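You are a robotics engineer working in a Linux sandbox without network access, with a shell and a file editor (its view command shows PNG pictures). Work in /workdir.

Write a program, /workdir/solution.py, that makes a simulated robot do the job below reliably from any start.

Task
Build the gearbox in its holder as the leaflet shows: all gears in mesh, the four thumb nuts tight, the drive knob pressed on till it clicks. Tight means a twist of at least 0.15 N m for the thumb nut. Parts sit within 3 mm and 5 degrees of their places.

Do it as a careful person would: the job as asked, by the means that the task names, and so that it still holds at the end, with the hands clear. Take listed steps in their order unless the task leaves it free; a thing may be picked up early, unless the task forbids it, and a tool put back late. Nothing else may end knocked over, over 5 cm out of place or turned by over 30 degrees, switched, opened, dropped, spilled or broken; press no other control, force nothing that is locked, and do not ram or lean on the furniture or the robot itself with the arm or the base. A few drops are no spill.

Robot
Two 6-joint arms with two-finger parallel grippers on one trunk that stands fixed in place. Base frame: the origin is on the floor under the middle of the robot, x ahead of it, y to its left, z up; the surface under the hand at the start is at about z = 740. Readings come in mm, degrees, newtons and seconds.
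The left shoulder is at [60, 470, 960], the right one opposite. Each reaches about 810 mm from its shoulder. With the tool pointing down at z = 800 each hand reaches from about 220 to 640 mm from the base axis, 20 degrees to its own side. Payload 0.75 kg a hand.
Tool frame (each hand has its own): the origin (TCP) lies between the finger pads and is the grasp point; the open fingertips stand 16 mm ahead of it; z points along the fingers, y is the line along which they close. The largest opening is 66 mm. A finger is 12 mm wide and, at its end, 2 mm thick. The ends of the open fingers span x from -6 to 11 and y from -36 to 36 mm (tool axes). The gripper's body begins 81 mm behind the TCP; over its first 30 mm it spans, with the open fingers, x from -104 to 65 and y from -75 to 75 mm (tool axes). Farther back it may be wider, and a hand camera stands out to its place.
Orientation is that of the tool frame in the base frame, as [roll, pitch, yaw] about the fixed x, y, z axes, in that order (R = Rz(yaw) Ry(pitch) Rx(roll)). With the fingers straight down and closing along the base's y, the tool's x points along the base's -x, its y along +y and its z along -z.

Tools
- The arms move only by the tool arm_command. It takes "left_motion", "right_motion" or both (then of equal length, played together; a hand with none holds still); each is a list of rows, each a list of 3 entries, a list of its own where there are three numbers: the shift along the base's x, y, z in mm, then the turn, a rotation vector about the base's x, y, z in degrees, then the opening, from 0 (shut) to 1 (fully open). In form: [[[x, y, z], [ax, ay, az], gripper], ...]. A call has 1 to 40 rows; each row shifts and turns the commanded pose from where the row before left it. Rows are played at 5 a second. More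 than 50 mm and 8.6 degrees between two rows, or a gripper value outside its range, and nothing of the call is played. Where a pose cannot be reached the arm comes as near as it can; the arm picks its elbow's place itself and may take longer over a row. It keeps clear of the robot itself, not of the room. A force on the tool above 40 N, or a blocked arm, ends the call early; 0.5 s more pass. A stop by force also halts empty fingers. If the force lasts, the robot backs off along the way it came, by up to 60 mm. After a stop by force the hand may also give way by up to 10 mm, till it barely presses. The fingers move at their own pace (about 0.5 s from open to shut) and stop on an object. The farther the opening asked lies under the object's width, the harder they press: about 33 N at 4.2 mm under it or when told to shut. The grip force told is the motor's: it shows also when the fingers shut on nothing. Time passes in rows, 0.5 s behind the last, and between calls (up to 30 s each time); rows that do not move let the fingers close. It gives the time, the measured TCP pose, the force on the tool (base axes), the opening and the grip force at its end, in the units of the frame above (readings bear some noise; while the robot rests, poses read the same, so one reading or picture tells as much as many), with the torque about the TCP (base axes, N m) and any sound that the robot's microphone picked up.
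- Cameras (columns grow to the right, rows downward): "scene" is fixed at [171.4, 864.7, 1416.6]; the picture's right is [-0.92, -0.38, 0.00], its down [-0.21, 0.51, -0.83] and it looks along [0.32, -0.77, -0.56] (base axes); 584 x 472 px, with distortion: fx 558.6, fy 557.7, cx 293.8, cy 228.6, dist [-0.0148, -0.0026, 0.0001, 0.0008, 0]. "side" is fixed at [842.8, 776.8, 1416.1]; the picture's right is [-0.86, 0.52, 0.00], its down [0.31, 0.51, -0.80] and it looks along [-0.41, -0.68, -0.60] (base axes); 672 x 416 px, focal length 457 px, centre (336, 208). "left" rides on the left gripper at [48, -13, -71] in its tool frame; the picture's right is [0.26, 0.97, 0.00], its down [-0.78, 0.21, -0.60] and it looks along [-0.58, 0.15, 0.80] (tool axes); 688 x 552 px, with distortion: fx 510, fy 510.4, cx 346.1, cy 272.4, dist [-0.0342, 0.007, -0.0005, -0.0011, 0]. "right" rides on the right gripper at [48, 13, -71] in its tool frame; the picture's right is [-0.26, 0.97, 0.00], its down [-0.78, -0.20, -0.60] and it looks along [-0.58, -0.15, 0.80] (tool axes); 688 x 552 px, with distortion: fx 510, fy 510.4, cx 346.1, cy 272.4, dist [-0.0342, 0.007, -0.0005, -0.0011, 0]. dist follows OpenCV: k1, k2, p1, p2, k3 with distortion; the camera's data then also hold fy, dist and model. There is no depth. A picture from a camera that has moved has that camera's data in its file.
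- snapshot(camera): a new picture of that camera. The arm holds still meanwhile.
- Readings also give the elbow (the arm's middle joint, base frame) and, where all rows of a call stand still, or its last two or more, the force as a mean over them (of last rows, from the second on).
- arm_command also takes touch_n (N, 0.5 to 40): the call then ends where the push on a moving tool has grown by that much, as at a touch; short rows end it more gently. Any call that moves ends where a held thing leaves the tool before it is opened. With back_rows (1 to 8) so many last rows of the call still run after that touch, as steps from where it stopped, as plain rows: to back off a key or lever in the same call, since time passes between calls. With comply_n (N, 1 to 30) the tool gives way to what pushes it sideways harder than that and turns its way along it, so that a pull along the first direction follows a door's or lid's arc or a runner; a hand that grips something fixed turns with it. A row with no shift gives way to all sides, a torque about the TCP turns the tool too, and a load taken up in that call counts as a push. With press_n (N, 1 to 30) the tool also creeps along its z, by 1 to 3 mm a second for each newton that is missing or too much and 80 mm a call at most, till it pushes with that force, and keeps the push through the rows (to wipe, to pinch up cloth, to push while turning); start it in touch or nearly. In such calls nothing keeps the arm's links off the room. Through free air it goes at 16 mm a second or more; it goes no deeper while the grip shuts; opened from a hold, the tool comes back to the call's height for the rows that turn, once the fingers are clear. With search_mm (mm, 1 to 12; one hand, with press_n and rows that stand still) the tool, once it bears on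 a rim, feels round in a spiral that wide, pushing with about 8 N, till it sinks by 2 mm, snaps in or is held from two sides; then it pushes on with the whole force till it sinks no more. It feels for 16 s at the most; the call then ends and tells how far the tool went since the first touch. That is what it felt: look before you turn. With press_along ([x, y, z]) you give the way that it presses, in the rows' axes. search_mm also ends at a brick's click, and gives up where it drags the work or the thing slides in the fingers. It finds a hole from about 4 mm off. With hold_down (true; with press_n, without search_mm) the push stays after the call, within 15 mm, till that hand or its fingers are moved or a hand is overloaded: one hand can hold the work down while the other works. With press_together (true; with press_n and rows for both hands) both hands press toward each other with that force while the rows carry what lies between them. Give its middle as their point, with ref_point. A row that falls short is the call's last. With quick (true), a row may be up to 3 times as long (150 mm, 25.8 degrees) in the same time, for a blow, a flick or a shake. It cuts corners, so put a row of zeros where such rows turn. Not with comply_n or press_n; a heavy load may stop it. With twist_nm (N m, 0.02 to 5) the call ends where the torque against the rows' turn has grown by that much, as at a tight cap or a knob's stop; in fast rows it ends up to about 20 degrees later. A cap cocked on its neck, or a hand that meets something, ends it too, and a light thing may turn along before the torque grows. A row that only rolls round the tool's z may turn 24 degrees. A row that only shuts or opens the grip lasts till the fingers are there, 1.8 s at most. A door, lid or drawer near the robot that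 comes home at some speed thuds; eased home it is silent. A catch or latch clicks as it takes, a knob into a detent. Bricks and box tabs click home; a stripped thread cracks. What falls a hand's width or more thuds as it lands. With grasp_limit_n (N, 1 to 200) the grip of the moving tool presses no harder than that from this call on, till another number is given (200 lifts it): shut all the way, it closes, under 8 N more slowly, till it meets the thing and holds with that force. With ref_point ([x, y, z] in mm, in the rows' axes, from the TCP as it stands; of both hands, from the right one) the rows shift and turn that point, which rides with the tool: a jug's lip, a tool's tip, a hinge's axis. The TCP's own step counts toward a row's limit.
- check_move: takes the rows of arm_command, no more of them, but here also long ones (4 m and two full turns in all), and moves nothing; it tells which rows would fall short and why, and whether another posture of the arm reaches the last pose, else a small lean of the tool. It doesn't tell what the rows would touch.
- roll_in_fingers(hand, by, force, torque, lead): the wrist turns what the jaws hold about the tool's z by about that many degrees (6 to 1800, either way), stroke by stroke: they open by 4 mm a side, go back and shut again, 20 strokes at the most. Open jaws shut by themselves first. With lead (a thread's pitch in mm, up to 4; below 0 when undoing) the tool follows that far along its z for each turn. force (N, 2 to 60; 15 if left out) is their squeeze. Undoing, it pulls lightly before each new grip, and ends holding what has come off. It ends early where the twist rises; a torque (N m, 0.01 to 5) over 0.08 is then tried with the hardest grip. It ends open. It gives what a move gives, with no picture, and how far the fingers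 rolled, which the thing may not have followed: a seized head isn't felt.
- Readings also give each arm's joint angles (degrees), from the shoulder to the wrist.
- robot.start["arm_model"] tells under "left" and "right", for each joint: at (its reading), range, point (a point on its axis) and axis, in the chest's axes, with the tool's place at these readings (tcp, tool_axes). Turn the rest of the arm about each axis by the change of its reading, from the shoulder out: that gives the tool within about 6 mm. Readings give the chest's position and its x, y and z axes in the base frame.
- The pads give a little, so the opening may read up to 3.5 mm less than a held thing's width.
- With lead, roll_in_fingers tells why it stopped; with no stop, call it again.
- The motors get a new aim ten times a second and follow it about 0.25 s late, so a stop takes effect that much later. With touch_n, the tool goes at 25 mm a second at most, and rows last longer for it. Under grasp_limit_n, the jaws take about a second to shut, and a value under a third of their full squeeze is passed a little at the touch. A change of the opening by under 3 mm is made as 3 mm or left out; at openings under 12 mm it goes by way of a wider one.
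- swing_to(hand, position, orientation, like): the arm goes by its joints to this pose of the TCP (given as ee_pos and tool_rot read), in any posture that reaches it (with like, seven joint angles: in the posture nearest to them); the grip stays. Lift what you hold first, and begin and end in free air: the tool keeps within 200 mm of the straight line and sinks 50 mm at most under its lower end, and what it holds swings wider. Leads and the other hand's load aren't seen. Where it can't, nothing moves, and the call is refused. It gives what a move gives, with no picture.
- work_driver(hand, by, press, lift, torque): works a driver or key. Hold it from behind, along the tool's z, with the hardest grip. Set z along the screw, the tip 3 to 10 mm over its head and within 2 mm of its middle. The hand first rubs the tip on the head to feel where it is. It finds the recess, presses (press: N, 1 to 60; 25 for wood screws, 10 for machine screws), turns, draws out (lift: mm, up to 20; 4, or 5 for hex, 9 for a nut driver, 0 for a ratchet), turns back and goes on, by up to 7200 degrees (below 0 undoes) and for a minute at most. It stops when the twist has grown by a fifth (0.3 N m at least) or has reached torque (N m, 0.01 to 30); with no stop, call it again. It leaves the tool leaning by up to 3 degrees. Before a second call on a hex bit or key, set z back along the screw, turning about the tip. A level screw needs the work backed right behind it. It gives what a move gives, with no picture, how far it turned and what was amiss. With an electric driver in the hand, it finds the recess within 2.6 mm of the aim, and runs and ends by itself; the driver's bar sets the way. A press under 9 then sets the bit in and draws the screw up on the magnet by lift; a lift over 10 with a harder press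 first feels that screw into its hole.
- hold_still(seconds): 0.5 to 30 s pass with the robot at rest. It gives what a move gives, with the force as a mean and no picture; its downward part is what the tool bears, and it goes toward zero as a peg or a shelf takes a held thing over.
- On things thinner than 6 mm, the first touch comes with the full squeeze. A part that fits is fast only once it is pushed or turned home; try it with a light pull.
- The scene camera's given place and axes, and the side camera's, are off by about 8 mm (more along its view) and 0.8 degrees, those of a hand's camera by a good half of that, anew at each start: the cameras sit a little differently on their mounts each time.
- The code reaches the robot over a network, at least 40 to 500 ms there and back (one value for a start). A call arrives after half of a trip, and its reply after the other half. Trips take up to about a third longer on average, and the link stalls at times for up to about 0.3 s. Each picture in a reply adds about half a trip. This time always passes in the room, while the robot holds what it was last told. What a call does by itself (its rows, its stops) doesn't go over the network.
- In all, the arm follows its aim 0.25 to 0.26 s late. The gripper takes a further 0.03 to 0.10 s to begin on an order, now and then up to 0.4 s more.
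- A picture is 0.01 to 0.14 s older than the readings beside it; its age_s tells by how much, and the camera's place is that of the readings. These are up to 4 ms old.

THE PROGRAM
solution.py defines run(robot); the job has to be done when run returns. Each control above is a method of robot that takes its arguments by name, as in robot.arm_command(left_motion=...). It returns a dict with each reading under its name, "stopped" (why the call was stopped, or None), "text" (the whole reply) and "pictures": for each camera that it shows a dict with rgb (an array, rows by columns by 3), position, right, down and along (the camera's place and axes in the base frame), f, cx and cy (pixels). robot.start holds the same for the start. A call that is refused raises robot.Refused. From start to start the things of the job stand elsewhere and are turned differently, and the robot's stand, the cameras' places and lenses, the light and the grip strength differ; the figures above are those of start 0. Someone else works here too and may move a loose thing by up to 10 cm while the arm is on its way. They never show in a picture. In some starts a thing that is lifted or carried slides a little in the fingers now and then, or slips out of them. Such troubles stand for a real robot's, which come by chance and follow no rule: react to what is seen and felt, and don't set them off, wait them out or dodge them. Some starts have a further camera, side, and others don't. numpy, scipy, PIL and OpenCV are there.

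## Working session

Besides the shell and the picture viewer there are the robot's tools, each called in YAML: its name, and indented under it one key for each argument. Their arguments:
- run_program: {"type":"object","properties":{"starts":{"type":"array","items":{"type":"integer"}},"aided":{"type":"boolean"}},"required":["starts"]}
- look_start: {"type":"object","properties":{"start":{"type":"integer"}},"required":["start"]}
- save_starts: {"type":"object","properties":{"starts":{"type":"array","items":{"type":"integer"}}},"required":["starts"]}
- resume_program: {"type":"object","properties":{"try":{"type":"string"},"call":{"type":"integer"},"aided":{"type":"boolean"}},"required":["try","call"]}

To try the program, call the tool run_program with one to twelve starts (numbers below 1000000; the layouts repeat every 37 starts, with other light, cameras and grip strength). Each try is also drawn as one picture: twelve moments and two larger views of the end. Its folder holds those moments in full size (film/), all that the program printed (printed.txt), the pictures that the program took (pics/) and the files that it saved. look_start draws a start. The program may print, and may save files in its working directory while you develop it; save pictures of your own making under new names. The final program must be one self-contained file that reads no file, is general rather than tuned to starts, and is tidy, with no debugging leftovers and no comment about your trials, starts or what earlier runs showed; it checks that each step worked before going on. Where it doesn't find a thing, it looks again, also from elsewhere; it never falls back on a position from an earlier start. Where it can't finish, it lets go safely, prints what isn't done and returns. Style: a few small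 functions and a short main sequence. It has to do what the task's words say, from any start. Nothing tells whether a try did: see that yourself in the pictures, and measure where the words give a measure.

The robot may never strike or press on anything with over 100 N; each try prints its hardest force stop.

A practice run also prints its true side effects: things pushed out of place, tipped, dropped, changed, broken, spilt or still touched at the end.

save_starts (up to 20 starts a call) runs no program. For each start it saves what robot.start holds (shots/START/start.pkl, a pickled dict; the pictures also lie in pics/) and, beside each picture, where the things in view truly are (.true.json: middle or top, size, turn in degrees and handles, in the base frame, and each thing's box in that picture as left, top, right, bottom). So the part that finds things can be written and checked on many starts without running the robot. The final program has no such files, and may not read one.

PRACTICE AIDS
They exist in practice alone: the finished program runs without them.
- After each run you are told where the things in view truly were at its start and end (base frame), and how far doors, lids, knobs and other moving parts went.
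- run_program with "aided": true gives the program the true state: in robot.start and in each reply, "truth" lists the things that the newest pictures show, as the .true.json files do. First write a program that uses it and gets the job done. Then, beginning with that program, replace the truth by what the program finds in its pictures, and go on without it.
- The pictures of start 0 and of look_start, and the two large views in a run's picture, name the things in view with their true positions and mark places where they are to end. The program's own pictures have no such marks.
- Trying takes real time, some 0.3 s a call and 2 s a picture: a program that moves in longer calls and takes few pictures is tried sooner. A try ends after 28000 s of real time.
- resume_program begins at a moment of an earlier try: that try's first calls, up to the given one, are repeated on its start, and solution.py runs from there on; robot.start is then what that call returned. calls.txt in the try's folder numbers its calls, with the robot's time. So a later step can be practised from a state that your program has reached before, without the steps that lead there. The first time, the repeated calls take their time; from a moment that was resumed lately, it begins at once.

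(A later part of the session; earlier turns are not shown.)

```bash
cd /workdir; ls; ls dev; cat dev/build.sh; cat dev/vis.py
```

```text
__pycache__
dev
exp1.py
exp2.py
exp3.py
holders.py
lib0.py
pics
runs
shots
show.py
solution.py
start0
arm.py
base.pkl
build.sh
exp4.py
exp5.py
exp6.py
exp7.py
f1.py
f2.py
f3.py
f4.py
f5.py
fg.py
fg2.py
g1.py
g2.py
k1.py
k2.py
kin.py
t1.py
tools.py
vis.py
#!/bin/bash
cd /workdir/dev; cat "$@" | grep -v -E '^from (vis|arm|parts|cell|job|plan|tools|devlog) import' > ../solution.py; python3 -m py_compile ../solution.py
import cv2
import numpy as np
from scipy.spatial import ConvexHull
from scipy.spatial.transform import Rotation


def frame(pos=(0, 0, 0), rot=None):
    T = np.eye(4)
    T[:3, 3] = pos
    if rot is not None:
        T[:3, :3] = rot
    return T


def turn(x=0.0, y=0.0, z=0.0):
    return frame(rot=Rotation.from_rotvec([x, y, z], degrees=True).as_matrix())


def shift(x=0.0, y=0.0, z=0.0):
    return frame((x, y, z))


def inv(T):
    return frame(-T[:3, :3].T @ T[:3, 3], T[:3, :3].T)


def apply(T, P):
    return np.asarray(P, float) @ T[:3, :3].T + T[:3, 3]


def twist(T):
    return np.r_[T[:3, 3], Rotation.from_matrix(T[:3, :3]).as_rotvec(degrees=True)]


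def untwist(v):
    return shift(*v[:3]) @ turn(*v[3:])


class Shape:
    """Edges that a part shows, and the solids that hide what lies behind it."""

    def __init__(self):
        self.points, self.tangents = np.zeros((0, 3)), np.zeros((0, 3))
        self.walls, self.tubes, self.hulls = np.zeros((0, 4)), [], []

    def edge(self, P, T):
        self.points, self.tangents = np.r_[self.points, P], np.r_[self.tangents, T]

    def circle(self, r, z, x=0.0, y=0.0, n=40):
        a = np.arange(n) * 2 * np.pi / n
        self.edge(np.c_[x + r * np.cos(a), y + r * np.sin(a), np.full(n, z)], np.c_[-np.sin(a), np.cos(a), 0 * a])

    def line(self, p, q, n):
        p, q = np.array(p, float), np.array(q, float)
        self.edge(p + np.outer((np.arange(n) + 0.5) / n, q - p), np.tile((q - p) / np.linalg.norm(q - p), (n, 1)))

    def wall(self, r, z0, z1, x=0.0, y=0.0, n=6):
        z = z0 + (np.arange(n) + 0.5) / n * (z1 - z0)
        self.walls = np.r_[self.walls, np.c_[np.full(n, x), np.full(n, y), z, np.full(n, r)]]

    def tube(self, r, z0, z1, x=0.0, y=0.0, bore=0.0):
        self.tubes.append((x, y, r, bore, z0, z1))

    def hull(self, corners):
        self.hulls.append(np.unique(ConvexHull(corners).equations.round(6), axis=0))

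    def box(self, hx, hy, z0, z1, x=0.0, y=0.0):
        self.hull([(x + i * hx, y + j * hy, z) for i in (-1, 1) for j in (-1, 1) for z in (z0, z1)])

    def samples(self, eye):
        """Points and tangents of all edges, with the outlines of round walls as seen from the eye."""
        d = eye[:2] - self.walls[:, :2]
        a, b = np.arctan2(d[:, 1], d[:, 0]), np.arccos(np.minimum(self.walls[:, 3] / np.hypot(*d.T), 1))
        sides = [self.walls[:, :3] + self.walls[:, 3:] * np.c_[np.cos(c), np.sin(c), 0 * c] for c in (a + b, a - b)]
        return np.vstack([self.points] + sides), np.r_[self.tangents, np.tile([0, 0, 1.0], (2 * len(d), 1))]

    def hides(self, P, eye):
        """Which points lie behind this shape's solids; all in the shape's own frame."""
        D = eye - P
        span = np.linalg.norm(D, axis=1)
        D = D / span[:, None] + 1e-9
        hidden = np.zeros(len(P), bool)
        for x, y, r, bore, z0, z1 in self.tubes:
            t = (np.array([[z0 + 0.05], [z1 - 0.05]]) - P[:, 2]) / D[:, 2]
            lo, hi = np.maximum(t.min(0), 0), np.minimum(t.max(0), span)
            a, off = (D[:, :2] ** 2).sum(1), P[:, :2] - (x, y)
            mid = -(off * D[:, :2]).sum(1) / a
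            miss = (off ** 2).sum(1) - mid ** 2 * a
            inside = []
            for radius in (r - 0.05, bore + 0.05):
                half = np.sqrt(np.maximum(radius ** 2 - miss, 0) / a)
                inside.append(np.maximum(np.minimum(hi, mid + half) - np.maximum(lo, mid - half), 0))
            hidden |= inside[0] - inside[1] > 0.2
        for planes in self.hulls:
            rate, gap = D @ planes[:, :3].T, P @ planes[:, :3].T + planes[:, 3] + 0.05
            t = -gap / rate
            lo = np.maximum(np.where(rate < 0, t, -1e9).max(1), 0)
            hidden |= np.minimum(np.where(rate > 0, t, 1e9).min(1), span) - lo > 0.2
        return hidden


class Picture:
    """One camera picture; poses handed to it are in the camera's frame."""

    def __init__(self, data):
        self.rgb = np.ascontiguousarray(data['rgb'])
        self.focal = np.array([data['f'], data.get('fy', data['f'])])
        self.centre = np.array([data['cx'], data['cy']])
        self.dist = np.array(data.get('dist', np.zeros(5)), float)
        self.size = np.array(self.rgb.shape[1::-1])
        self.smooth = cv2.GaussianBlur(self.rgb.astype(np.float32), (0, 0), 0.7)
        self._slopes = None

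    def project(self, P):
        x, y = (P[:, :2] / np.maximum(P[:, 2:], 1.0)).T
        k1, k2, p1, p2, _ = self.dist
        r2 = np.minimum(x * x + y * y, 2.0)
        k = 1 + k1 * r2 + k2 * r2 * r2
        return self.centre + self.focal * np.c_[x * k + 2 * p1 * x * y + p2 * (r2 + 2 * x * x),
                                                y * k + 2 * p2 * x * y + p1 * (r2 + 2 * y * y)]

    def rays(self, uv):
        K = np.array([[self.focal[0], 0, self.centre[0]], [0, self.focal[1], self.centre[1]], [0, 0, 1]])
        flat = cv2.undistortPoints(np.array(uv, float).reshape(-1, 1, 2), K, self.dist).reshape(-1, 2)
        return np.c_[flat, np.ones(len(flat))]

    def colours(self, uv):
        uv = uv.astype(np.float32)
        flat = uv.reshape(len(uv), -1, 2)
        out = cv2.remap(self.smooth, flat[..., 0], flat[..., 1], cv2.INTER_LINEAR, borderMode=cv2.BORDER_REPLICATE)
        return out.reshape(uv.shape[:-1] + (3,))

    def outline(self, shape, T, others=()):
        """Index, point, pixel and picture normal of each edge sample that is in plain view."""
        eye = inv(T)[:3, 3]
        P, tangent = shape.samples(eye)
        C = apply(T, P)
        uv = self.project(C)
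        along = self.project(apply(T, P + 0.1 * tangent)) - uv
        length = np.linalg.norm(along, axis=1)
        seen = (C[:, 2] > 20) & (uv > 4).all(1) & (uv < self.size - 5).all(1) & (length * C[:, 2] > 10)
        seen[seen] = ~shape.hides(P[seen], eye)
        for other, U in others:
            seen[seen] = ~other.hides(apply(inv(U), C[seen]), inv(U)[:3, 3])
        return np.flatnonzero(seen), P[seen], uv[seen], along[seen, ::-1] * (1, -1) / length[seen, None]

    def find_edges(self, uv, normal, reach):
        """Offset along each normal to the likeliest colour step, and that step's strength."""
        s = np.arange(-np.ceil(reach) - 1, np.ceil(reach) + 1.1, 0.5)
        line = uv[:, None] + s[:, None] * normal[:, None]
        side = normal[:, None, ::-1] * (1, -1)
        profile = sum(self.colours(line + k * side) for k in (-1.2, 0, 1.2)) / 3
        step = np.linalg.norm(profile[:, 2:] - profile[:, :-2], axis=2)
        light = np.sqrt(profile[:, 2:-2].mean(2) + 25) / 10
        peak = (step[:, 1:-1] >= step[:, 2:]) & (step[:, 1:-1] > step[:, :-2])
        merit = peak * np.sqrt(step[:, 1:-1] / light) * np.exp(-0.5 * (s[2:-2] / (0.7 * reach)) ** 2)
        best, rows = merit.argmax(1), np.arange(len(uv))
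        a, b, c = (step[rows, best + k] for k in range(3))
        offset = s[best + 2] + 0.25 * (a - c) / np.minimum(a - 2 * b + c, -1e-6)
        found = merit[rows, best] > 0
        return offset * found, b * found / light[rows, best]

    def slopes(self):
        """Half-size maps of how strongly the colour changes in each of eight directions."""
        if self._slopes is None:
            small = np.sqrt(cv2.pyrDown(self.smooth) + 10)
            gx, gy = (cv2.Sobel(small, cv2.CV_32F, *d, scale=0.125) for d in ((1, 0), (0, 1)))
            maps = [np.linalg.norm(gx * np.cos(a) + gy * np.sin(a), axis=2) for a in np.arange(8) * np.pi / 8]
            sharp = [np.minimum(np.maximum(maps[i] - maps[(i + 4) % 8], 0), 0.7) for i in range(8)]
            self._slopes = [cv2.GaussianBlur(cv2.dilate(m, np.ones((3, 3))), (0, 0), 1.0).astype(np.float32) for m in sharp]
        return self._slopes

    def search(self, shape, guesses, reach, others=()):
        """The guesses, each swung about the camera to where its outline matches best; best first."""
        k = int(reach // 2) + 1
        maps = [np.pad(m, k) for m in self.slopes()]
        found = []
        for T in guesses:
            _, P, uv, normal = self.outline(shape, T, others)
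            if len(uv) < 12:
                continue
            pick = slice(None, None, 1 + len(uv) // 250)
            bins = np.round(np.arctan2(normal[pick, 1], normal[pick, 0]) * 8 / np.pi).astype(int) % 8
            score = sum(maps[b][v:v + 2 * k + 1, u:u + 2 * k + 1] for b, (u, v) in zip(bins, (uv[pick] / 2).round().astype(int)))
            move = 2.0 * (np.array(np.unravel_index(score.argmax(), score.shape))[::-1] - k)
            a, b = (r / np.linalg.norm(r) for r in self.rays([uv.mean(0), uv.mean(0) + move]))
            found.append((score.max() / len(bins), turn(*np.degrees(np.cross(a, b))) @ T))
        return sorted(found, key=lambda f: -f[0])

    def fit(self, shape, T, spread, others=(), reaches=(6, 4, 3, 2, 2), prior=None):
        """Pose whose edges lie on the picture's, held near the prior by spread (mm, degrees, shape's axes).

        Also gives the share of the visible edge that was matched, and the pose's information matrix."""
        prior = T if prior is None else prior
        hold = np.diag(1 / np.square(np.array(spread, float)))
        share, info = 0.0, hold
        for reach in reaches:
            _, P, uv, normal = self.outline(shape, T, others)
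            if len(P) < 12:
                return T, 0.0, hold
            offset, strength = self.find_edges(uv, normal, reach)
            goal = uv + offset[:, None] * normal
            trust = np.clip((strength - 1.5) / 5, 0, 1)
            for _ in range(3):
                C = apply(T, P)
                miss = ((goal - self.project(C)) * normal).sum(1)
                g = normal * self.focal / C[:, 2:]
                g = np.c_[g, -(g * C[:, :2]).sum(1) / C[:, 2]] @ T[:3, :3]
                J = np.c_[g, np.radians(np.cross(P, g))]
                w = trust / (1 + (miss / (0.2 * reach + 0.1)) ** 2)
                info = J.T @ (J * w[:, None]) + hold
                T = T @ untwist(np.linalg.solve(info, J.T @ (w * miss) + hold @ twist(inv(T) @ prior)))
            share = float(np.mean((np.abs(miss) < 1.0) & (strength > 2.5)))
        return T, share, info
```

```bash
cd /workdir; cat dev/arm.py; cat dev/tools.py; cat dev/g1.py; cat dev/fg2.py
```

```text
from vis import *

JOINT_AXES = (2, 1, 1, 0, 1, 0)
JOINT_LIMITS = np.array([[-170, -100, 5, -100, 10, -165], [170, 68, 172, 100, 120, 165]])
LINK_MASSES = ((0.8, 20, 210), (0.32, 105, 0), (0.41, 50, 0), (0.12, 45, 0), (0.75, 20, 0))
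SAG = np.array([0, -0.03, 0.09, 0.1, 0.08, 0])
SLIDING = np.array([0.17, 1.1, 0.4, 0.1, 0.12, 0.15])
STICKING = np.array([0.3, 1.35, 0.7, 0.6, 0.55, 0.45])


def links(q):
    """Frames of the six joints and of the tool, from the shoulder."""
    frames, T = [], np.eye(4)
    for axis, angle, (x, z) in zip(JOINT_AXES, np.radians(q - (0, 0, 90, 0, 0, 0)),
                                   ((0, 0), (0, 0), (59.55, 300), (200, 0), (100, 0), (105, 0))):
        step, i, j = shift(x, 0, z), (axis + 1) % 3, (axis + 2) % 3
        step[i, i] = step[j, j] = np.cos(angle)
        step[j, i], step[i, j] = np.sin(angle), -np.sin(angle)
        T = T @ step
        frames.append(T)
    return frames + [T @ np.array([[0, 0, 1, 95.0], [0, 1, 0, 0], [-1, 0, 0, 0], [0, 0, 0, 1]])]


def jacobian(q, point=(0, 0, 0)):
    """Shift (mm) of a point of the tool and its turn (degrees), in base axes, for each degree of each joint."""
    frames = links(q)
    axes = np.array([T[:3, a] for T, a in zip(frames, JOINT_AXES)])
    arms = apply(frames[-1], point) - [T[:3, 3] for T in frames[:6]]
    return np.c_[np.radians(np.cross(axes, arms)), axes].T


def weight_torques(q):
    frames = links(q)
    centres = np.array([apply(T, (x, 0, z)) for T, (_, x, z) in zip(frames[1:], LINK_MASSES)])
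    weights = np.outer([m for m, _, _ in LINK_MASSES], (0, 0, -9.81e-3))
    return np.array([np.cross(centres - frames[j][:3, 3], weights)[max(j - 1, 0):].sum(0) @ frames[j][:3, JOINT_AXES[j]]
                     for j in range(6)])


def solve_joints(T):
    """Joint angles for a tool pose given from the shoulder, and how far the wrist is stretched (mm)."""
    wrist = T[:3, 3] - 200 * T[:3, 2]
    upper, far = np.hypot(59.55, 300), np.linalg.norm(wrist)
    at_shoulder = np.arccos(np.clip((upper ** 2 + far ** 2 - 300 ** 2) / (2 * upper * far), -1, 1))
    at_elbow = np.arccos(np.clip((far ** 2 - upper ** 2 - 300 ** 2) / (2 * upper * 300), -1, 1))
    kink = np.arctan2(59.55, 300)
    waist, shoulder = np.arctan2(wrist[1], wrist[0]), np.arccos(wrist[2] / far) - at_shoulder - kink
    c, s = np.cos(waist), np.sin(waist)
    cp, sp = np.sin(shoulder + at_elbow + kink), -np.cos(shoulder + at_elbow + kink)
    R = np.array([[c * cp, s * cp, -sp], [-s, c, 0], [c * sp, s * sp, cp]]) @ T[:3, :3]
    return np.degrees([waist, shoulder, at_elbow + kink, np.arctan2(R[1, 2], -R[2, 2]),
                       np.arccos(np.clip(R[0, 2], -1, 1)), np.arctan2(R[0, 1], -R[0, 0])]), far


def gap(A, B):
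    """Shift and turn, in base axes, that take pose A to pose B."""
    return np.r_[B[:3, 3] - A[:3, 3], twist(frame(rot=B[:3, :3] @ A[:3, :3].T))[3:]]


def leaning(heading, lean):
    """Tool orientation with the fingers down, tipped by lean toward the heading; they close level."""
    return turn(z=heading) @ turn(y=180 - lean)


def camera_pose(data):
    U, _, V = np.linalg.svd(np.array([data['right'], data['down'], data['along']]).T)
    return frame(data['position'], U @ V)


class Arm:
    """One arm. Poses are true ones: the joints' zero errors, sag and friction are made up for here."""

    def __init__(self, robot, name):
        self.robot, self.name = robot, name
        start = robot.start
        self.shoulder = np.add(start['chest position'], start['arm_model'][name]['point'][1])
        self.signs = np.array([-1, 1, 1, -1, 1, -1]) if name == 'left' else np.ones(6)
        self.zeros, self.mount_error, self.opening = np.zeros(6), np.zeros(6), 66.0
        self.read(start)
        self.aim = self.q.copy()
        self.given_mount = untwist(np.array([48.1, -12.8, -70.8, -31.14, -23.97, 72.44]) if name == 'left' else
                                   np.array([48.1, 12.8, -70.8, -25.67, -33.36, 100.79]))

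    def motor_pose(self, q):
        return shift(*self.shoulder) @ links(q)[-1]

    def pose_at(self, q):
        return self.motor_pose(q + self.zeros + SAG * weight_torques(q))

    @property
    def pose(self):
        return self.pose_at(self.q)

    @property
    def mount(self):
        return self.given_mount @ untwist(self.mount_error)

    def joints_for(self, T):
        q = solve_joints(shift(*-self.shoulder) @ T)[0] - self.zeros
        return q - SAG * weight_torques(q)

    def reaches(self, T, stretch=588):
        q, far = solve_joints(shift(*-self.shoulder) @ T)
        return far < stretch and (q > JOINT_LIMITS[0]).all() and (q < JOINT_LIMITS[1]).all()

    def bearing(self, point):
        return np.degrees(np.arctan2(point[1] - self.shoulder[1], point[0] - self.shoulder[0]))

    def match_joints(self, q, T, weight):
        """Joint angles near the read ones that give the read pose, which is the finer reading."""
        J, W = jacobian(q), np.square([1, 1, 1, weight, weight, weight])
        return q + np.linalg.solve(J.T @ (J * W[:, None]) + np.eye(6), J.T @ (W * gap(self.motor_pose(q), T)))

    def read(self, reply):
        told = frame(reply[self.name + '_ee_pos'],
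                     Rotation.from_euler('xyz', reply[self.name + '_tool_rot'], degrees=True).as_matrix())
        self.q = self.match_joints(np.array(reply[self.name + '_joint angles'])[[0, 1, 3, 4, 5, 6]] * self.signs, told, 1)
        self.width = reply[self.name + '_width']
        self.reply = reply

    def look(self):
        data = self.robot.snapshot(camera=self.name)['pictures'][self.name]
        self.q = self.match_joints(self.q, camera_pose(data) @ inv(self.given_mount), 10)
        return Picture(data)

    def play(self, aims, opening=None, **options):
        """Send joint aims as rows of the arm's command."""
        if opening is not None:
            self.opening = opening
        rows, T = [], self.motor_pose(self.aim)
        for aim in aims:
            U = self.motor_pose(aim)
            step = gap(T, U)
            n = int(max(np.linalg.norm(step[:3]) / 49, np.linalg.norm(step[3:]) / 8.5)) + 1
            rows += n * [[(step[:3] / n).tolist(), (step[3:] / n).tolist(), float(np.clip(self.opening / 66, 0, 1))]]
            T = U
        for k in range(0, len(rows), 40):
            self.read(self.robot.arm_command(**{self.name + '_motion': rows[k:k + 40]}, **options))
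            if self.reply['stopped']:
                self.aim = self.q.copy()
                return False
        self.aim = aims[-1]
        return True

    def path(self, A, B, speed):
        """Poses from A to B, swinging about the shoulder, a row apart and easing in and out."""
        a, b = (shift(*self.shoulder) @ turn(z=self.bearing(T[:3, 3])) for T in (A, B))
        near, step, swing = inv(a) @ A, gap(inv(a) @ A, inv(b) @ B), twist(inv(a) @ b)[5]
        whole = gap(A, B)
        n = int(max(np.linalg.norm(whole[:3]) / speed, np.linalg.norm(whole[3:]) / 6)) + 2
        t = np.arange(1, n + 1) / n
        return [a @ turn(z=swing * s) @ frame(near[:3, 3] + s * step[:3], turn(*s * step[3:])[:3, :3] @ near[:3, :3])
                for s in t - 0.4 * np.sin(2 * np.pi * t) / (2 * np.pi)]

    def follow(self, goals, rest=1, free=True, **options):
        """Go through joint goals, leading each joint by its friction."""
        aims, last, lead = [], self.q, np.clip(self.aim - self.q, -SLIDING, SLIDING)
        for goal in goals:
            moved = np.abs(goal - last) > 0.03
            lead = np.where(moved, np.sign(goal - last) * SLIDING, lead)
            last = np.where(moved, goal, last)
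            aims.append(goal + lead)
        start = self.q
        done = self.play(aims + rest * aims[-1:], **options)
        if done and free:
            seen = self.aim - self.q
            slid = np.clip((np.abs(self.q - start) - 0.5) / 4, 0, 0.7) * (np.sign(self.q - start) == np.sign(lead))
            self.aim = self.q + np.clip(seen + slid * (lead - seen), -STICKING, STICKING)
        return done

    def move(self, *poses, speed=35, **options):
        goals, T = [], self.pose
        for pose in poses:
            goals += [self.joints_for(U) for U in self.path(T, pose, speed)]
            T = pose
        return self.follow(goals, **options)
from vis import *
import pickle
from scipy.optimize import least_squares
def campose(p):
    R=np.array([p['right'],p['down'],p['along']]).T
    U,_,V=np.linalg.svd(R); return frame(p['position'],U@V)
def toolpose(rd,h): return frame(rd[h+'_ee_pos'],Rotation.from_euler('xyz',rd[h+'_tool_rot'],degrees=True).as_matrix())
def draw(pic,items,scale=2,crop=True,pad=25,others=(),flip=True,gain=1.3):
    im=cv2.resize(np.clip(pic.rgb*float(gain),0,255).astype(np.uint8),None,fx=scale,fy=scale,interpolation=cv2.INTER_CUBIC); A=[]
    for k,(sh,T) in enumerate(items):
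        _,P,uv,n=pic.outline(sh,T,[it for j,it in enumerate(items) if j!=k]+list(others))
        if not len(uv): continue
        off,st=pic.find_edges(uv,n,2); A.append(uv)
        for (u,v),o,s in zip(uv,off,st):
            cv2.circle(im,(int(((u+.5)*scale-.5)*16),int(((v+.5)*scale-.5)*16)),14,(0,255,0) if abs(o)<1 and s>2.5 else (255,0,255),-1,cv2.LINE_AA,4)
    if crop and A:
        A=np.vstack(A); a=np.maximum(A.min(0)-pad,0)*scale; b=(A.max(0)+pad)*scale
        im=im[int(a[1]):int(b[1]),int(a[0]):int(b[0])]
    return np.ascontiguousarray(im[::-1,::-1] if flip else im)
def montage(ims,name,cols=3,cell=(520,420),labels=None):
    rows=(len(ims)+cols-1)//cols; W=np.zeros((rows*cell[1],cols*cell[0],3),np.uint8)
    for i,im in enumerate(ims):
        s=min(cell[0]/im.shape[1],cell[1]/im.shape[0]); im=cv2.resize(im,None,fx=s,fy=s,interpolation=cv2.INTER_AREA if s<1 else cv2.INTER_CUBIC)[:cell[1],:cell[0]].copy()
        if labels: cv2.putText(im,str(labels[i]),(3,16),0,.5,(255,255,255),1,cv2.LINE_AA)
        W[(i//cols)*cell[1]:(i//cols)*cell[1]+im.shape[0],(i%cols)*cell[0]:(i%cols)*cell[0]+im.shape[1]]=im
    cv2.imwrite('/workdir/pics/'+name+'.png',W[...,::-1])
def fitshape(make,par,free,views,reaches=(4,3,2,2),spread=(20,20,20,5,5,5),verbose=True):
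    """views: list of [pic,T,others]; Gauss-Newton over shape parameters and poses"""
    par=dict(par)
    for reach in reaches:
        sh=make(**par); S=[make(**{**par,k:par[k]+.01}) for k in free]; n=len(free)
        H=np.eye(n)/4.; b=np.zeros(n); keep=[]
        for v in views:
            pic,T,oth=v
            T,share,_=pic.fit(sh,T,spread,oth,(reach,)); v[1]=T
            idx,P,uv,nr=pic.outline(sh,T,oth)
            if len(idx)<12: continue
            off,st=pic.find_edges(uv,nr,reach); w=np.clip((st-1.5)/5,0,1)/(1+(off/(.25*reach+.1))**2)
            eye=inv(T)[:3,3]
            Js=np.array([((pic.project(apply(T,s.samples(eye)[0][idx]))-uv)*nr).sum(1)/.01 for s in S]).T
            Jp=np.array([((pic.project(apply(T@untwist(e*.01),P))-uv)*nr).sum(1)/.01 for e in np.eye(6)]).T
            A=Jp.T@(Jp*w[:,None])+np.diag(1/np.square(spread)); B=Jp.T@(Js*w[:,None]); r=Jp.T@(w*off)
            H+=Js.T@(Js*w[:,None])-B.T@np.linalg.solve(A,B); b+=Js.T@(w*off)-B.T@np.linalg.solve(A,r); keep.append((v,A,B,r,share))
        d=np.linalg.solve(H,b)
        for k,x in zip(free,d): par[k]+=x
        for v,A,B,r,_ in keep: v[1]=v[1]@untwist(np.linalg.solve(A,r-B@d))
    if verbose: print({k:f'{par[k]:.2f}±{s:.2f}' for k,s in zip(free,np.sqrt(np.diag(np.linalg.inv(H))))},'share',np.round([k[4] for k in keep],2) if len(keep)<16 else np.round(np.percentile([k[4] for k in keep],[0,25,50,100]),2))
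    return par
from tools import *
def toparc(x,y,r,z):
    t=Shape(); t.circle(r,z,x,y,n=12); return t.points,t.tangents
def base(px=48,py=48,s=35.36,rs=3,zs=90,hole=11,hx=62,hy=72,zh=-9,sx=55,sy=65,rsc=3.5,zt=77,rt=1.8):
    m=Shape()
    for a in(-1,1):
        m.line((a*px,-py+5,0),(a*px,py-5,0),30); m.line((-px+5,a*py,0),(px-5,a*py,0),30)
        m.line((a*hx,-hy+7,zh),(a*hx,hy-7,zh),20); m.line((-hx+7,a*hy,zh),(hx-7,a*hy,zh),20)
        for b in (-1,1):
            m.wall(rs,2,zs-4,a*s,b*s,n=20); m.tube(rs,0,zs-3,a*s,b*s); m.edge(*toparc(a*s,b*s,rt,zs)); m.circle(rs,0,a*s,b*s,n=12)
            m.circle(rsc,zh+.5,a*sx,b*sy,n=12)
    m.circle(hole,0,n=40); m.box(px,py,zh,0); m.box(hx,hy,zh-3,zh)
    return m
if __name__=='__main__':
    L=pickle.load(open('../runs/006_start27/log.pkl','rb'))
    ims=[];sh=base()
    for l in L[:6]:
        pic=Picture(l['pic']); C=inv(campose(l['pic']))
        G=[C@shift(430,118,752+dz)@turn(z=a) for dz in(-20,-10,0,10,20) for a in(-4,0,4)]
        sc,T=pic.search(sh,G,70)[0]
        T,share,_=pic.fit(sh,T,[20,20,20,5,5,5],reaches=(10,8,6,6,4))
        print(round(sc,2),round(share,2),twist(inv(C)@T).round(1)); ims.append(draw(pic,[(sh,T)]))
    montage(ims,'a')
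from fg import *
def fingers(w,xb=8,xa=-3,zt=16,e=0,et=1.2,xc=15,xd=-25,yi=4,yo=18):
    m=Shape()
    for s in(-1,1):
        P=lambda x,y,z:(x,s*(w/2+y),z)
        for (x0,x1) in((xb,xc),(xa,xd)):
            m.line(P(x0,e,zt),P(x1,yi,-18),16); m.line(P(x0,et,zt),P(x1,yo,-18),16)
        m.line(P(xa,e,zt),P(xb,e,zt),8); m.line(P(xa,et,zt),P(xb,et,zt),8)
        m.hull([P(x,y,zt) for x in(xa,xb) for y in (e,et)]+[P(x,y,-18) for x in(xc,xd) for y in (yi,yo)])
    return m
V=[];T0=[]
par=dict(xb=8,xa=-3,zt=16,e=0,et=1.2,xc=15,xd=-25,yi=4,yo=18)
for l in L:
    if l['rd']['left_width']<60: continue
    h=l['cam']; rd=l['rd']
    C=true(h,campose(l['pic'])@inv(M[h]),rd)@M[h]@untwist(np.array(mt[h])); Tl=true('left',toolpose(rd,'left'),rd)
    V.append([Picture(l['pic']),inv(C)@Tl,[]]); T0.append(inv(C)@Tl)
n0=len(V)
for i in range(12):
    s=pickle.load(open(f'../shots/{i}/start.pkl','rb'))
    for h in M: V.append([Picture(s['pictures'][h]),inv(M[h]),[]]); T0.append(inv(M[h]))
sh=fingers(66,**par)
for k,v in enumerate(V):
    if k>=n0:
        G=[v[1]@shift(0,y,z) for y in(-6,-3,0,3,6) for z in(-6,-3,0,3,6)]
        v[1]=max((v[0].fit(sh,T@shift(),[5,5,5,.3,.3,.3],reaches=(30,20,12,8,6,4),prior=T0[k]) for T in [g@shift(x,0,0) for g in G[::2] for x in(-4,0,4)]),key=lambda f:f[1])[0]
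    else: v[1]=v[0].fit(sh,v[1],[2,2,2,.1,.1,.1],reaches=(8,6,4))[0]
for it in range(3):
    par=fitshape(lambda **p:fingers(66,**p),par,['xa','e','et','xc','xd','yi','yo'],V,(8,6,4,3) if it==0 else (4,3,2),spread=(3,3,3,.01,.01,.01))
    sh=fingers(66,**par)
    for k,v in enumerate(V): v[1]=v[0].fit(sh,v[1],[3,3,3,.3,.3,.3] if k>=n0 else [2,2,2,.1,.1,.1],reaches=(4,3,2),prior=T0[k])[0]
for k in range(n0): print(twist(inv(T0[k])@V[k][1]))
E=np.array([twist(inv(T0[k])@V[k][1]) for k in range(n0,len(V))]); print(E.mean(0),E.std(0),E[8],E[9])
montage([draw(V[k][0],[(sh,V[k][1])],3,gain=2) for k in (0,2,3,1,n0+1,n0+2)],'a')
```

```bash
cd /workdir/dev; cat k2.py kin.py; echo ------; cat exp6.py; echo -----; cat exp7.py; echo ----; cat exp5.py
```

```text
from tools import *; from kin import *
np.set_printoptions(suppress=True,precision=2,linewidth=170)
M={}
for h in SHOULDER:
    v=[]
    for i in range(37):
        s=pickle.load(open(f'../shots/{i}/start.pkl','rb')); v.append(twist(inv(toolpose(s,h))@campose(s['pictures'][h])))
    M[h]=untwist(np.mean(v,0)); 
    if __name__=='__main__': print(h,np.mean(v,0),np.std(v,0))
par,D=pickle.load(open('base.pkl','rb'))
def grav(h,q):
    F=chain(h,q); m=[0,0.8,0.32,0.41,0.12,0.75]; com=[(0,0,0),(20,0,210),(105,0,0),(50,0,0),(45,0,0),(20,0,0)]
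    ax=[2,1,1,0,1,0]; tau=np.zeros(6)
    for j in range(6):
        for k in range(j,6): tau[j]+=np.cross(apply(F[k],com[k])-F[j][:3,3],[0,0,-9.81e-3*m[k]])@F[j][:3,ax[j]]
    return tau
if __name__=='__main__':
  for st in (4,12,27):
    R=[]
    for T,s,h,tag,rd,cmd,C in D:
        if s==st:
            q=ik(h,C@inv(M[h]),joints(rd,h)); R.append((h,tag,q,T,grav(h,q),ik(h,frame(*cmd),q)))
    def res(x,show=False):
        Hh=shift(x[0],x[1],753)@turn(z=x[2]); out=[]
        for h,tag,q,T,g,qc in R:
            p=x[3:21] if h=='left' else x[21:39]
            E=inv(fk(h,q+p[:6]+p[6:12]*g))@Hh@inv(T)@inv(M[h]@untwist(p[12:18]))
            e=twist(E); out.append(e*[1,1,1,3,3,3]*(.3 if tag=='small' else 1))
            if show: print(h,tag,q.round(1),e,(qc-q))
        return np.r_[np.ravel(out),x[15:21]/[4,4,4,.4,.4,.4],x[33:39]/[4,4,4,.4,.4,.4],x[3:15]/3,x[21:33]/3]
    x=np.zeros(39); x[:2]=500,50
    x=least_squares(res,x).x
    print(st,x[:3],'rms',res(x)[:6*len(R)].reshape(-1,6).std(0))
    for o in (3,21): print('  off',x[o:o+6],'flex',x[o+6:o+12],'mount',x[o+12:o+18])
    if st==27: res(x,True)
from vis import *
SHOULDER={'left':np.array([60,470,960.]),'right':np.array([60,-470,960.])}
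SIGN={'left':np.array([-1,1,1,-1,1,-1.]),'right':np.ones(6)}
def chain(h,q):
    """joint frames; q in canonical signs (waist ccw)"""
    T=shift(*SHOULDER[h])@turn(z=q[0]); F=[T]
    T=T@turn(y=q[1]); F.append(T)
    T=T@shift(59.55,0,300)@turn(y=q[2]-90); F.append(T)
    T=T@shift(200)@turn(x=q[3]); F.append(T)
    T=T@shift(100)@turn(y=q[4]); F.append(T)
    T=T@shift(105)@turn(x=q[5]); F.append(T)
    F.append(T@shift(95)@turn(y=90))
    return F
def fk(h,q): return chain(h,q)[-1]
def joints(rd,h): return np.array(rd[h+'_joint angles'])[[0,1,3,4,5,6]]*SIGN[h]
def ik(h,T,q):
    q=np.array(q,float)
    for _ in range(30):
        T0=fk(h,q); e=twist(inv(T0)@T)
        if np.abs(e).max()<1e-4: break
        J=np.array([twist(inv(T0)@fk(h,q+d*1e-3))/1e-3 for d in np.eye(6)]).T
        q+=np.clip(np.linalg.solve(J.T@J+1e-4*np.eye(6),J.T@e),-15,15)
    return q
------
import pickle
def fine(a,T,pt,log,tag,back):
    dq=a.joints_for(T)-a.q
    J=jacobian(a.q,pt); e=apply(T,pt)-apply(a.pose,pt)
    dq[3:]*=np.abs(dq[3:])>0.8
    dq[:3]=np.linalg.solve(J[:3,:3],e-J[:3,3:]@dq[3:])
    if abs(dq[2])<0.07:
        dq[2]=0; dq[:2]=np.linalg.lstsq(J[:3,:2],e-J[:3,3:]@dq[3:],rcond=None)[0]
    if abs(dq[1])<0.05: dq[1]=0
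    if abs(dq[0])<0.02: dq[0]=0
    lead=np.where(dq!=0,np.sign(dq)*SLIDING,np.r_[np.clip((a.aim-a.q)[:2],-SLIDING[:2]*.8,SLIDING[:2]*.8),0,0,0,0])
    aims=[]
    if back and 0<abs(dq[2])<0.8:
        lead[2]=SLIDING[2]; g=a.q+dq+lead; b=g.copy(); b[2]-=2*SLIDING[2]+back
        aims=[b,b,(b+g)/2+np.eye(6)[2]*.3]
    g=a.q+dq+lead
    q0=a.q; a.play(aims+[g,g]); log.append((tag,a.name,q0,dq,lead,a.q,apply(a.pose,pt)-apply(T,pt),gap(T,a.pose)))
    a.aim=a.q+np.clip(a.aim-a.q,-STICKING,STICKING)
def run(robot):
    L,Rr=Arm(robot,'left'),Arm(robot,'right'); log=[]
    Rr.move(shift(330,-450,1000)@leaning(0,0))
    rng=np.random.default_rng(0); pt=(0,0,25)
    for i in range(18):
        a=L; p=np.array([rng.uniform(430,540),rng.uniform(60,200),880]); T=shift(*p)@leaning(a.bearing(p)+rng.uniform(-25,25),rng.uniform(22,28))
        if not a.reaches(T): continue
        a.move(shift(0,0,40)@T); q0=a.q; a.move(T,speed=15)
        log.append(('move',a.name,q0,a.joints_for(T)-q0,a.aim-a.q,a.q,apply(a.pose,pt)-apply(T,pt),gap(T,a.pose)))
        back=[0,0.9,1.5][i%3]
        for k in range(5): fine(a,T,pt,log,f'fine{back}',back)
    pickle.dump(log,open('log.pkl','wb'))
-----
import pickle
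def run(robot):
    A=[Arm(robot,'left'),Arm(robot,'right')]; log=[]
    for a,p in zip(A,[(500,110,880),(500,-130,880)]):
        a.move(shift(*p)@leaning(a.bearing(p),24))
    def ax(a):
        b=turn(z=a.q[0])[:3,:3]; return b[:,0],b[:,1],b[:,2]
    def step(tag,l,r):
        mo={}
        for a,rows in zip(A,(l,r)):
            B=turn(z=a.q[0])[:3,:3]
            mo[a.name+'_motion']=[[(B@np.array(v[:3],float)).tolist(),(B@np.array(v[3:],float)).tolist(),1] for v in rows]
        rep=robot.arm_command(**mo)
        for a in A: a.read(rep)
        log.append((tag,[(np.array(rep[a.name+'_joint angles'])[[0,1,3,4,5,6]]*a.signs,a.q.copy()) for a in A]))
    step('pre',[[0,0,-25,0,0,0]],[[0,0,0,2,0,0]])
    for i in range(16): step('L pitch -.1 | R rx +.1',[[0,0,0,0,-.1,0]],[[0,0,0,.1,0,0]])
    for i in range(3): step('dither',[[0,0,1,0,0,0],[0,0,-1,0,0,0]]*5,[[0,0,1,0,0,0],[0,0,-1,0,0,0]]*5)
    for i in range(12): step('L rad +.5 | R tan +.5',[[.5,0,0,0,0,0]],[[0,.5,0,0,0,0]])
    for i in range(12): step('L rad -.5 | R tan -.5',[[-.5,0,0,0,0,0]],[[0,-.5,0,0,0,0]])
    for i in range(8): step('L z -1 | R rz .1',[[0,0,-1,0,0,0]],[[0,0,0,0,0,.1]])
    pickle.dump(log,open('log.pkl','wb'))
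----
def run(robot):
    r=R(robot); t0=time.time(); r.quiet=True
    out=[]
    def tf(p,Q): return frame(p,Q.as_matrix())
    P={'left':[500,90,880],'right':[480,-150,880]}
    q={}
    for h in SH:
        Q=ori(azim(h,P[h]),22); r.go(h,P[h],Q); q[h]=ik(h,tf(P[h],Q),joints(r.last,h))
    sg=np.array([1,-1,1,1,-1,1])
    d=np.array([.2,1.1,.5,.25,.3,.2])
    seq=[(3*d,3)]+[(np.full(6,.05),1)]*16+[(-1.7*d,1)]+[(np.full(6,-.05),1)]*16+[(np.full(6,-.3),6)]*8+[(np.zeros(6),1)]*3
    for dq,n in seq:
        mo={}
        for h in SH:
            T0=fk(h,q[h]); q[h]=q[h]+dq*sg; T1=fk(h,q[h])
            dd=T1[:3,3]-T0[:3,3]; rv=Rot.from_matrix(T1[:3,:3]@T0[:3,:3].T).as_rotvec(degrees=True)
            mo[h+'_motion']=[[list(dd/n),list(rv/n),1]]*n
        r.last=robot.arm_command(**mo)
        out.append(({h:q[h].copy() for h in SH},{k:v for k,v in r.last.items() if k not in('text','pictures')}))
    pickle.dump(out,open('fric.pkl','wb'))
```

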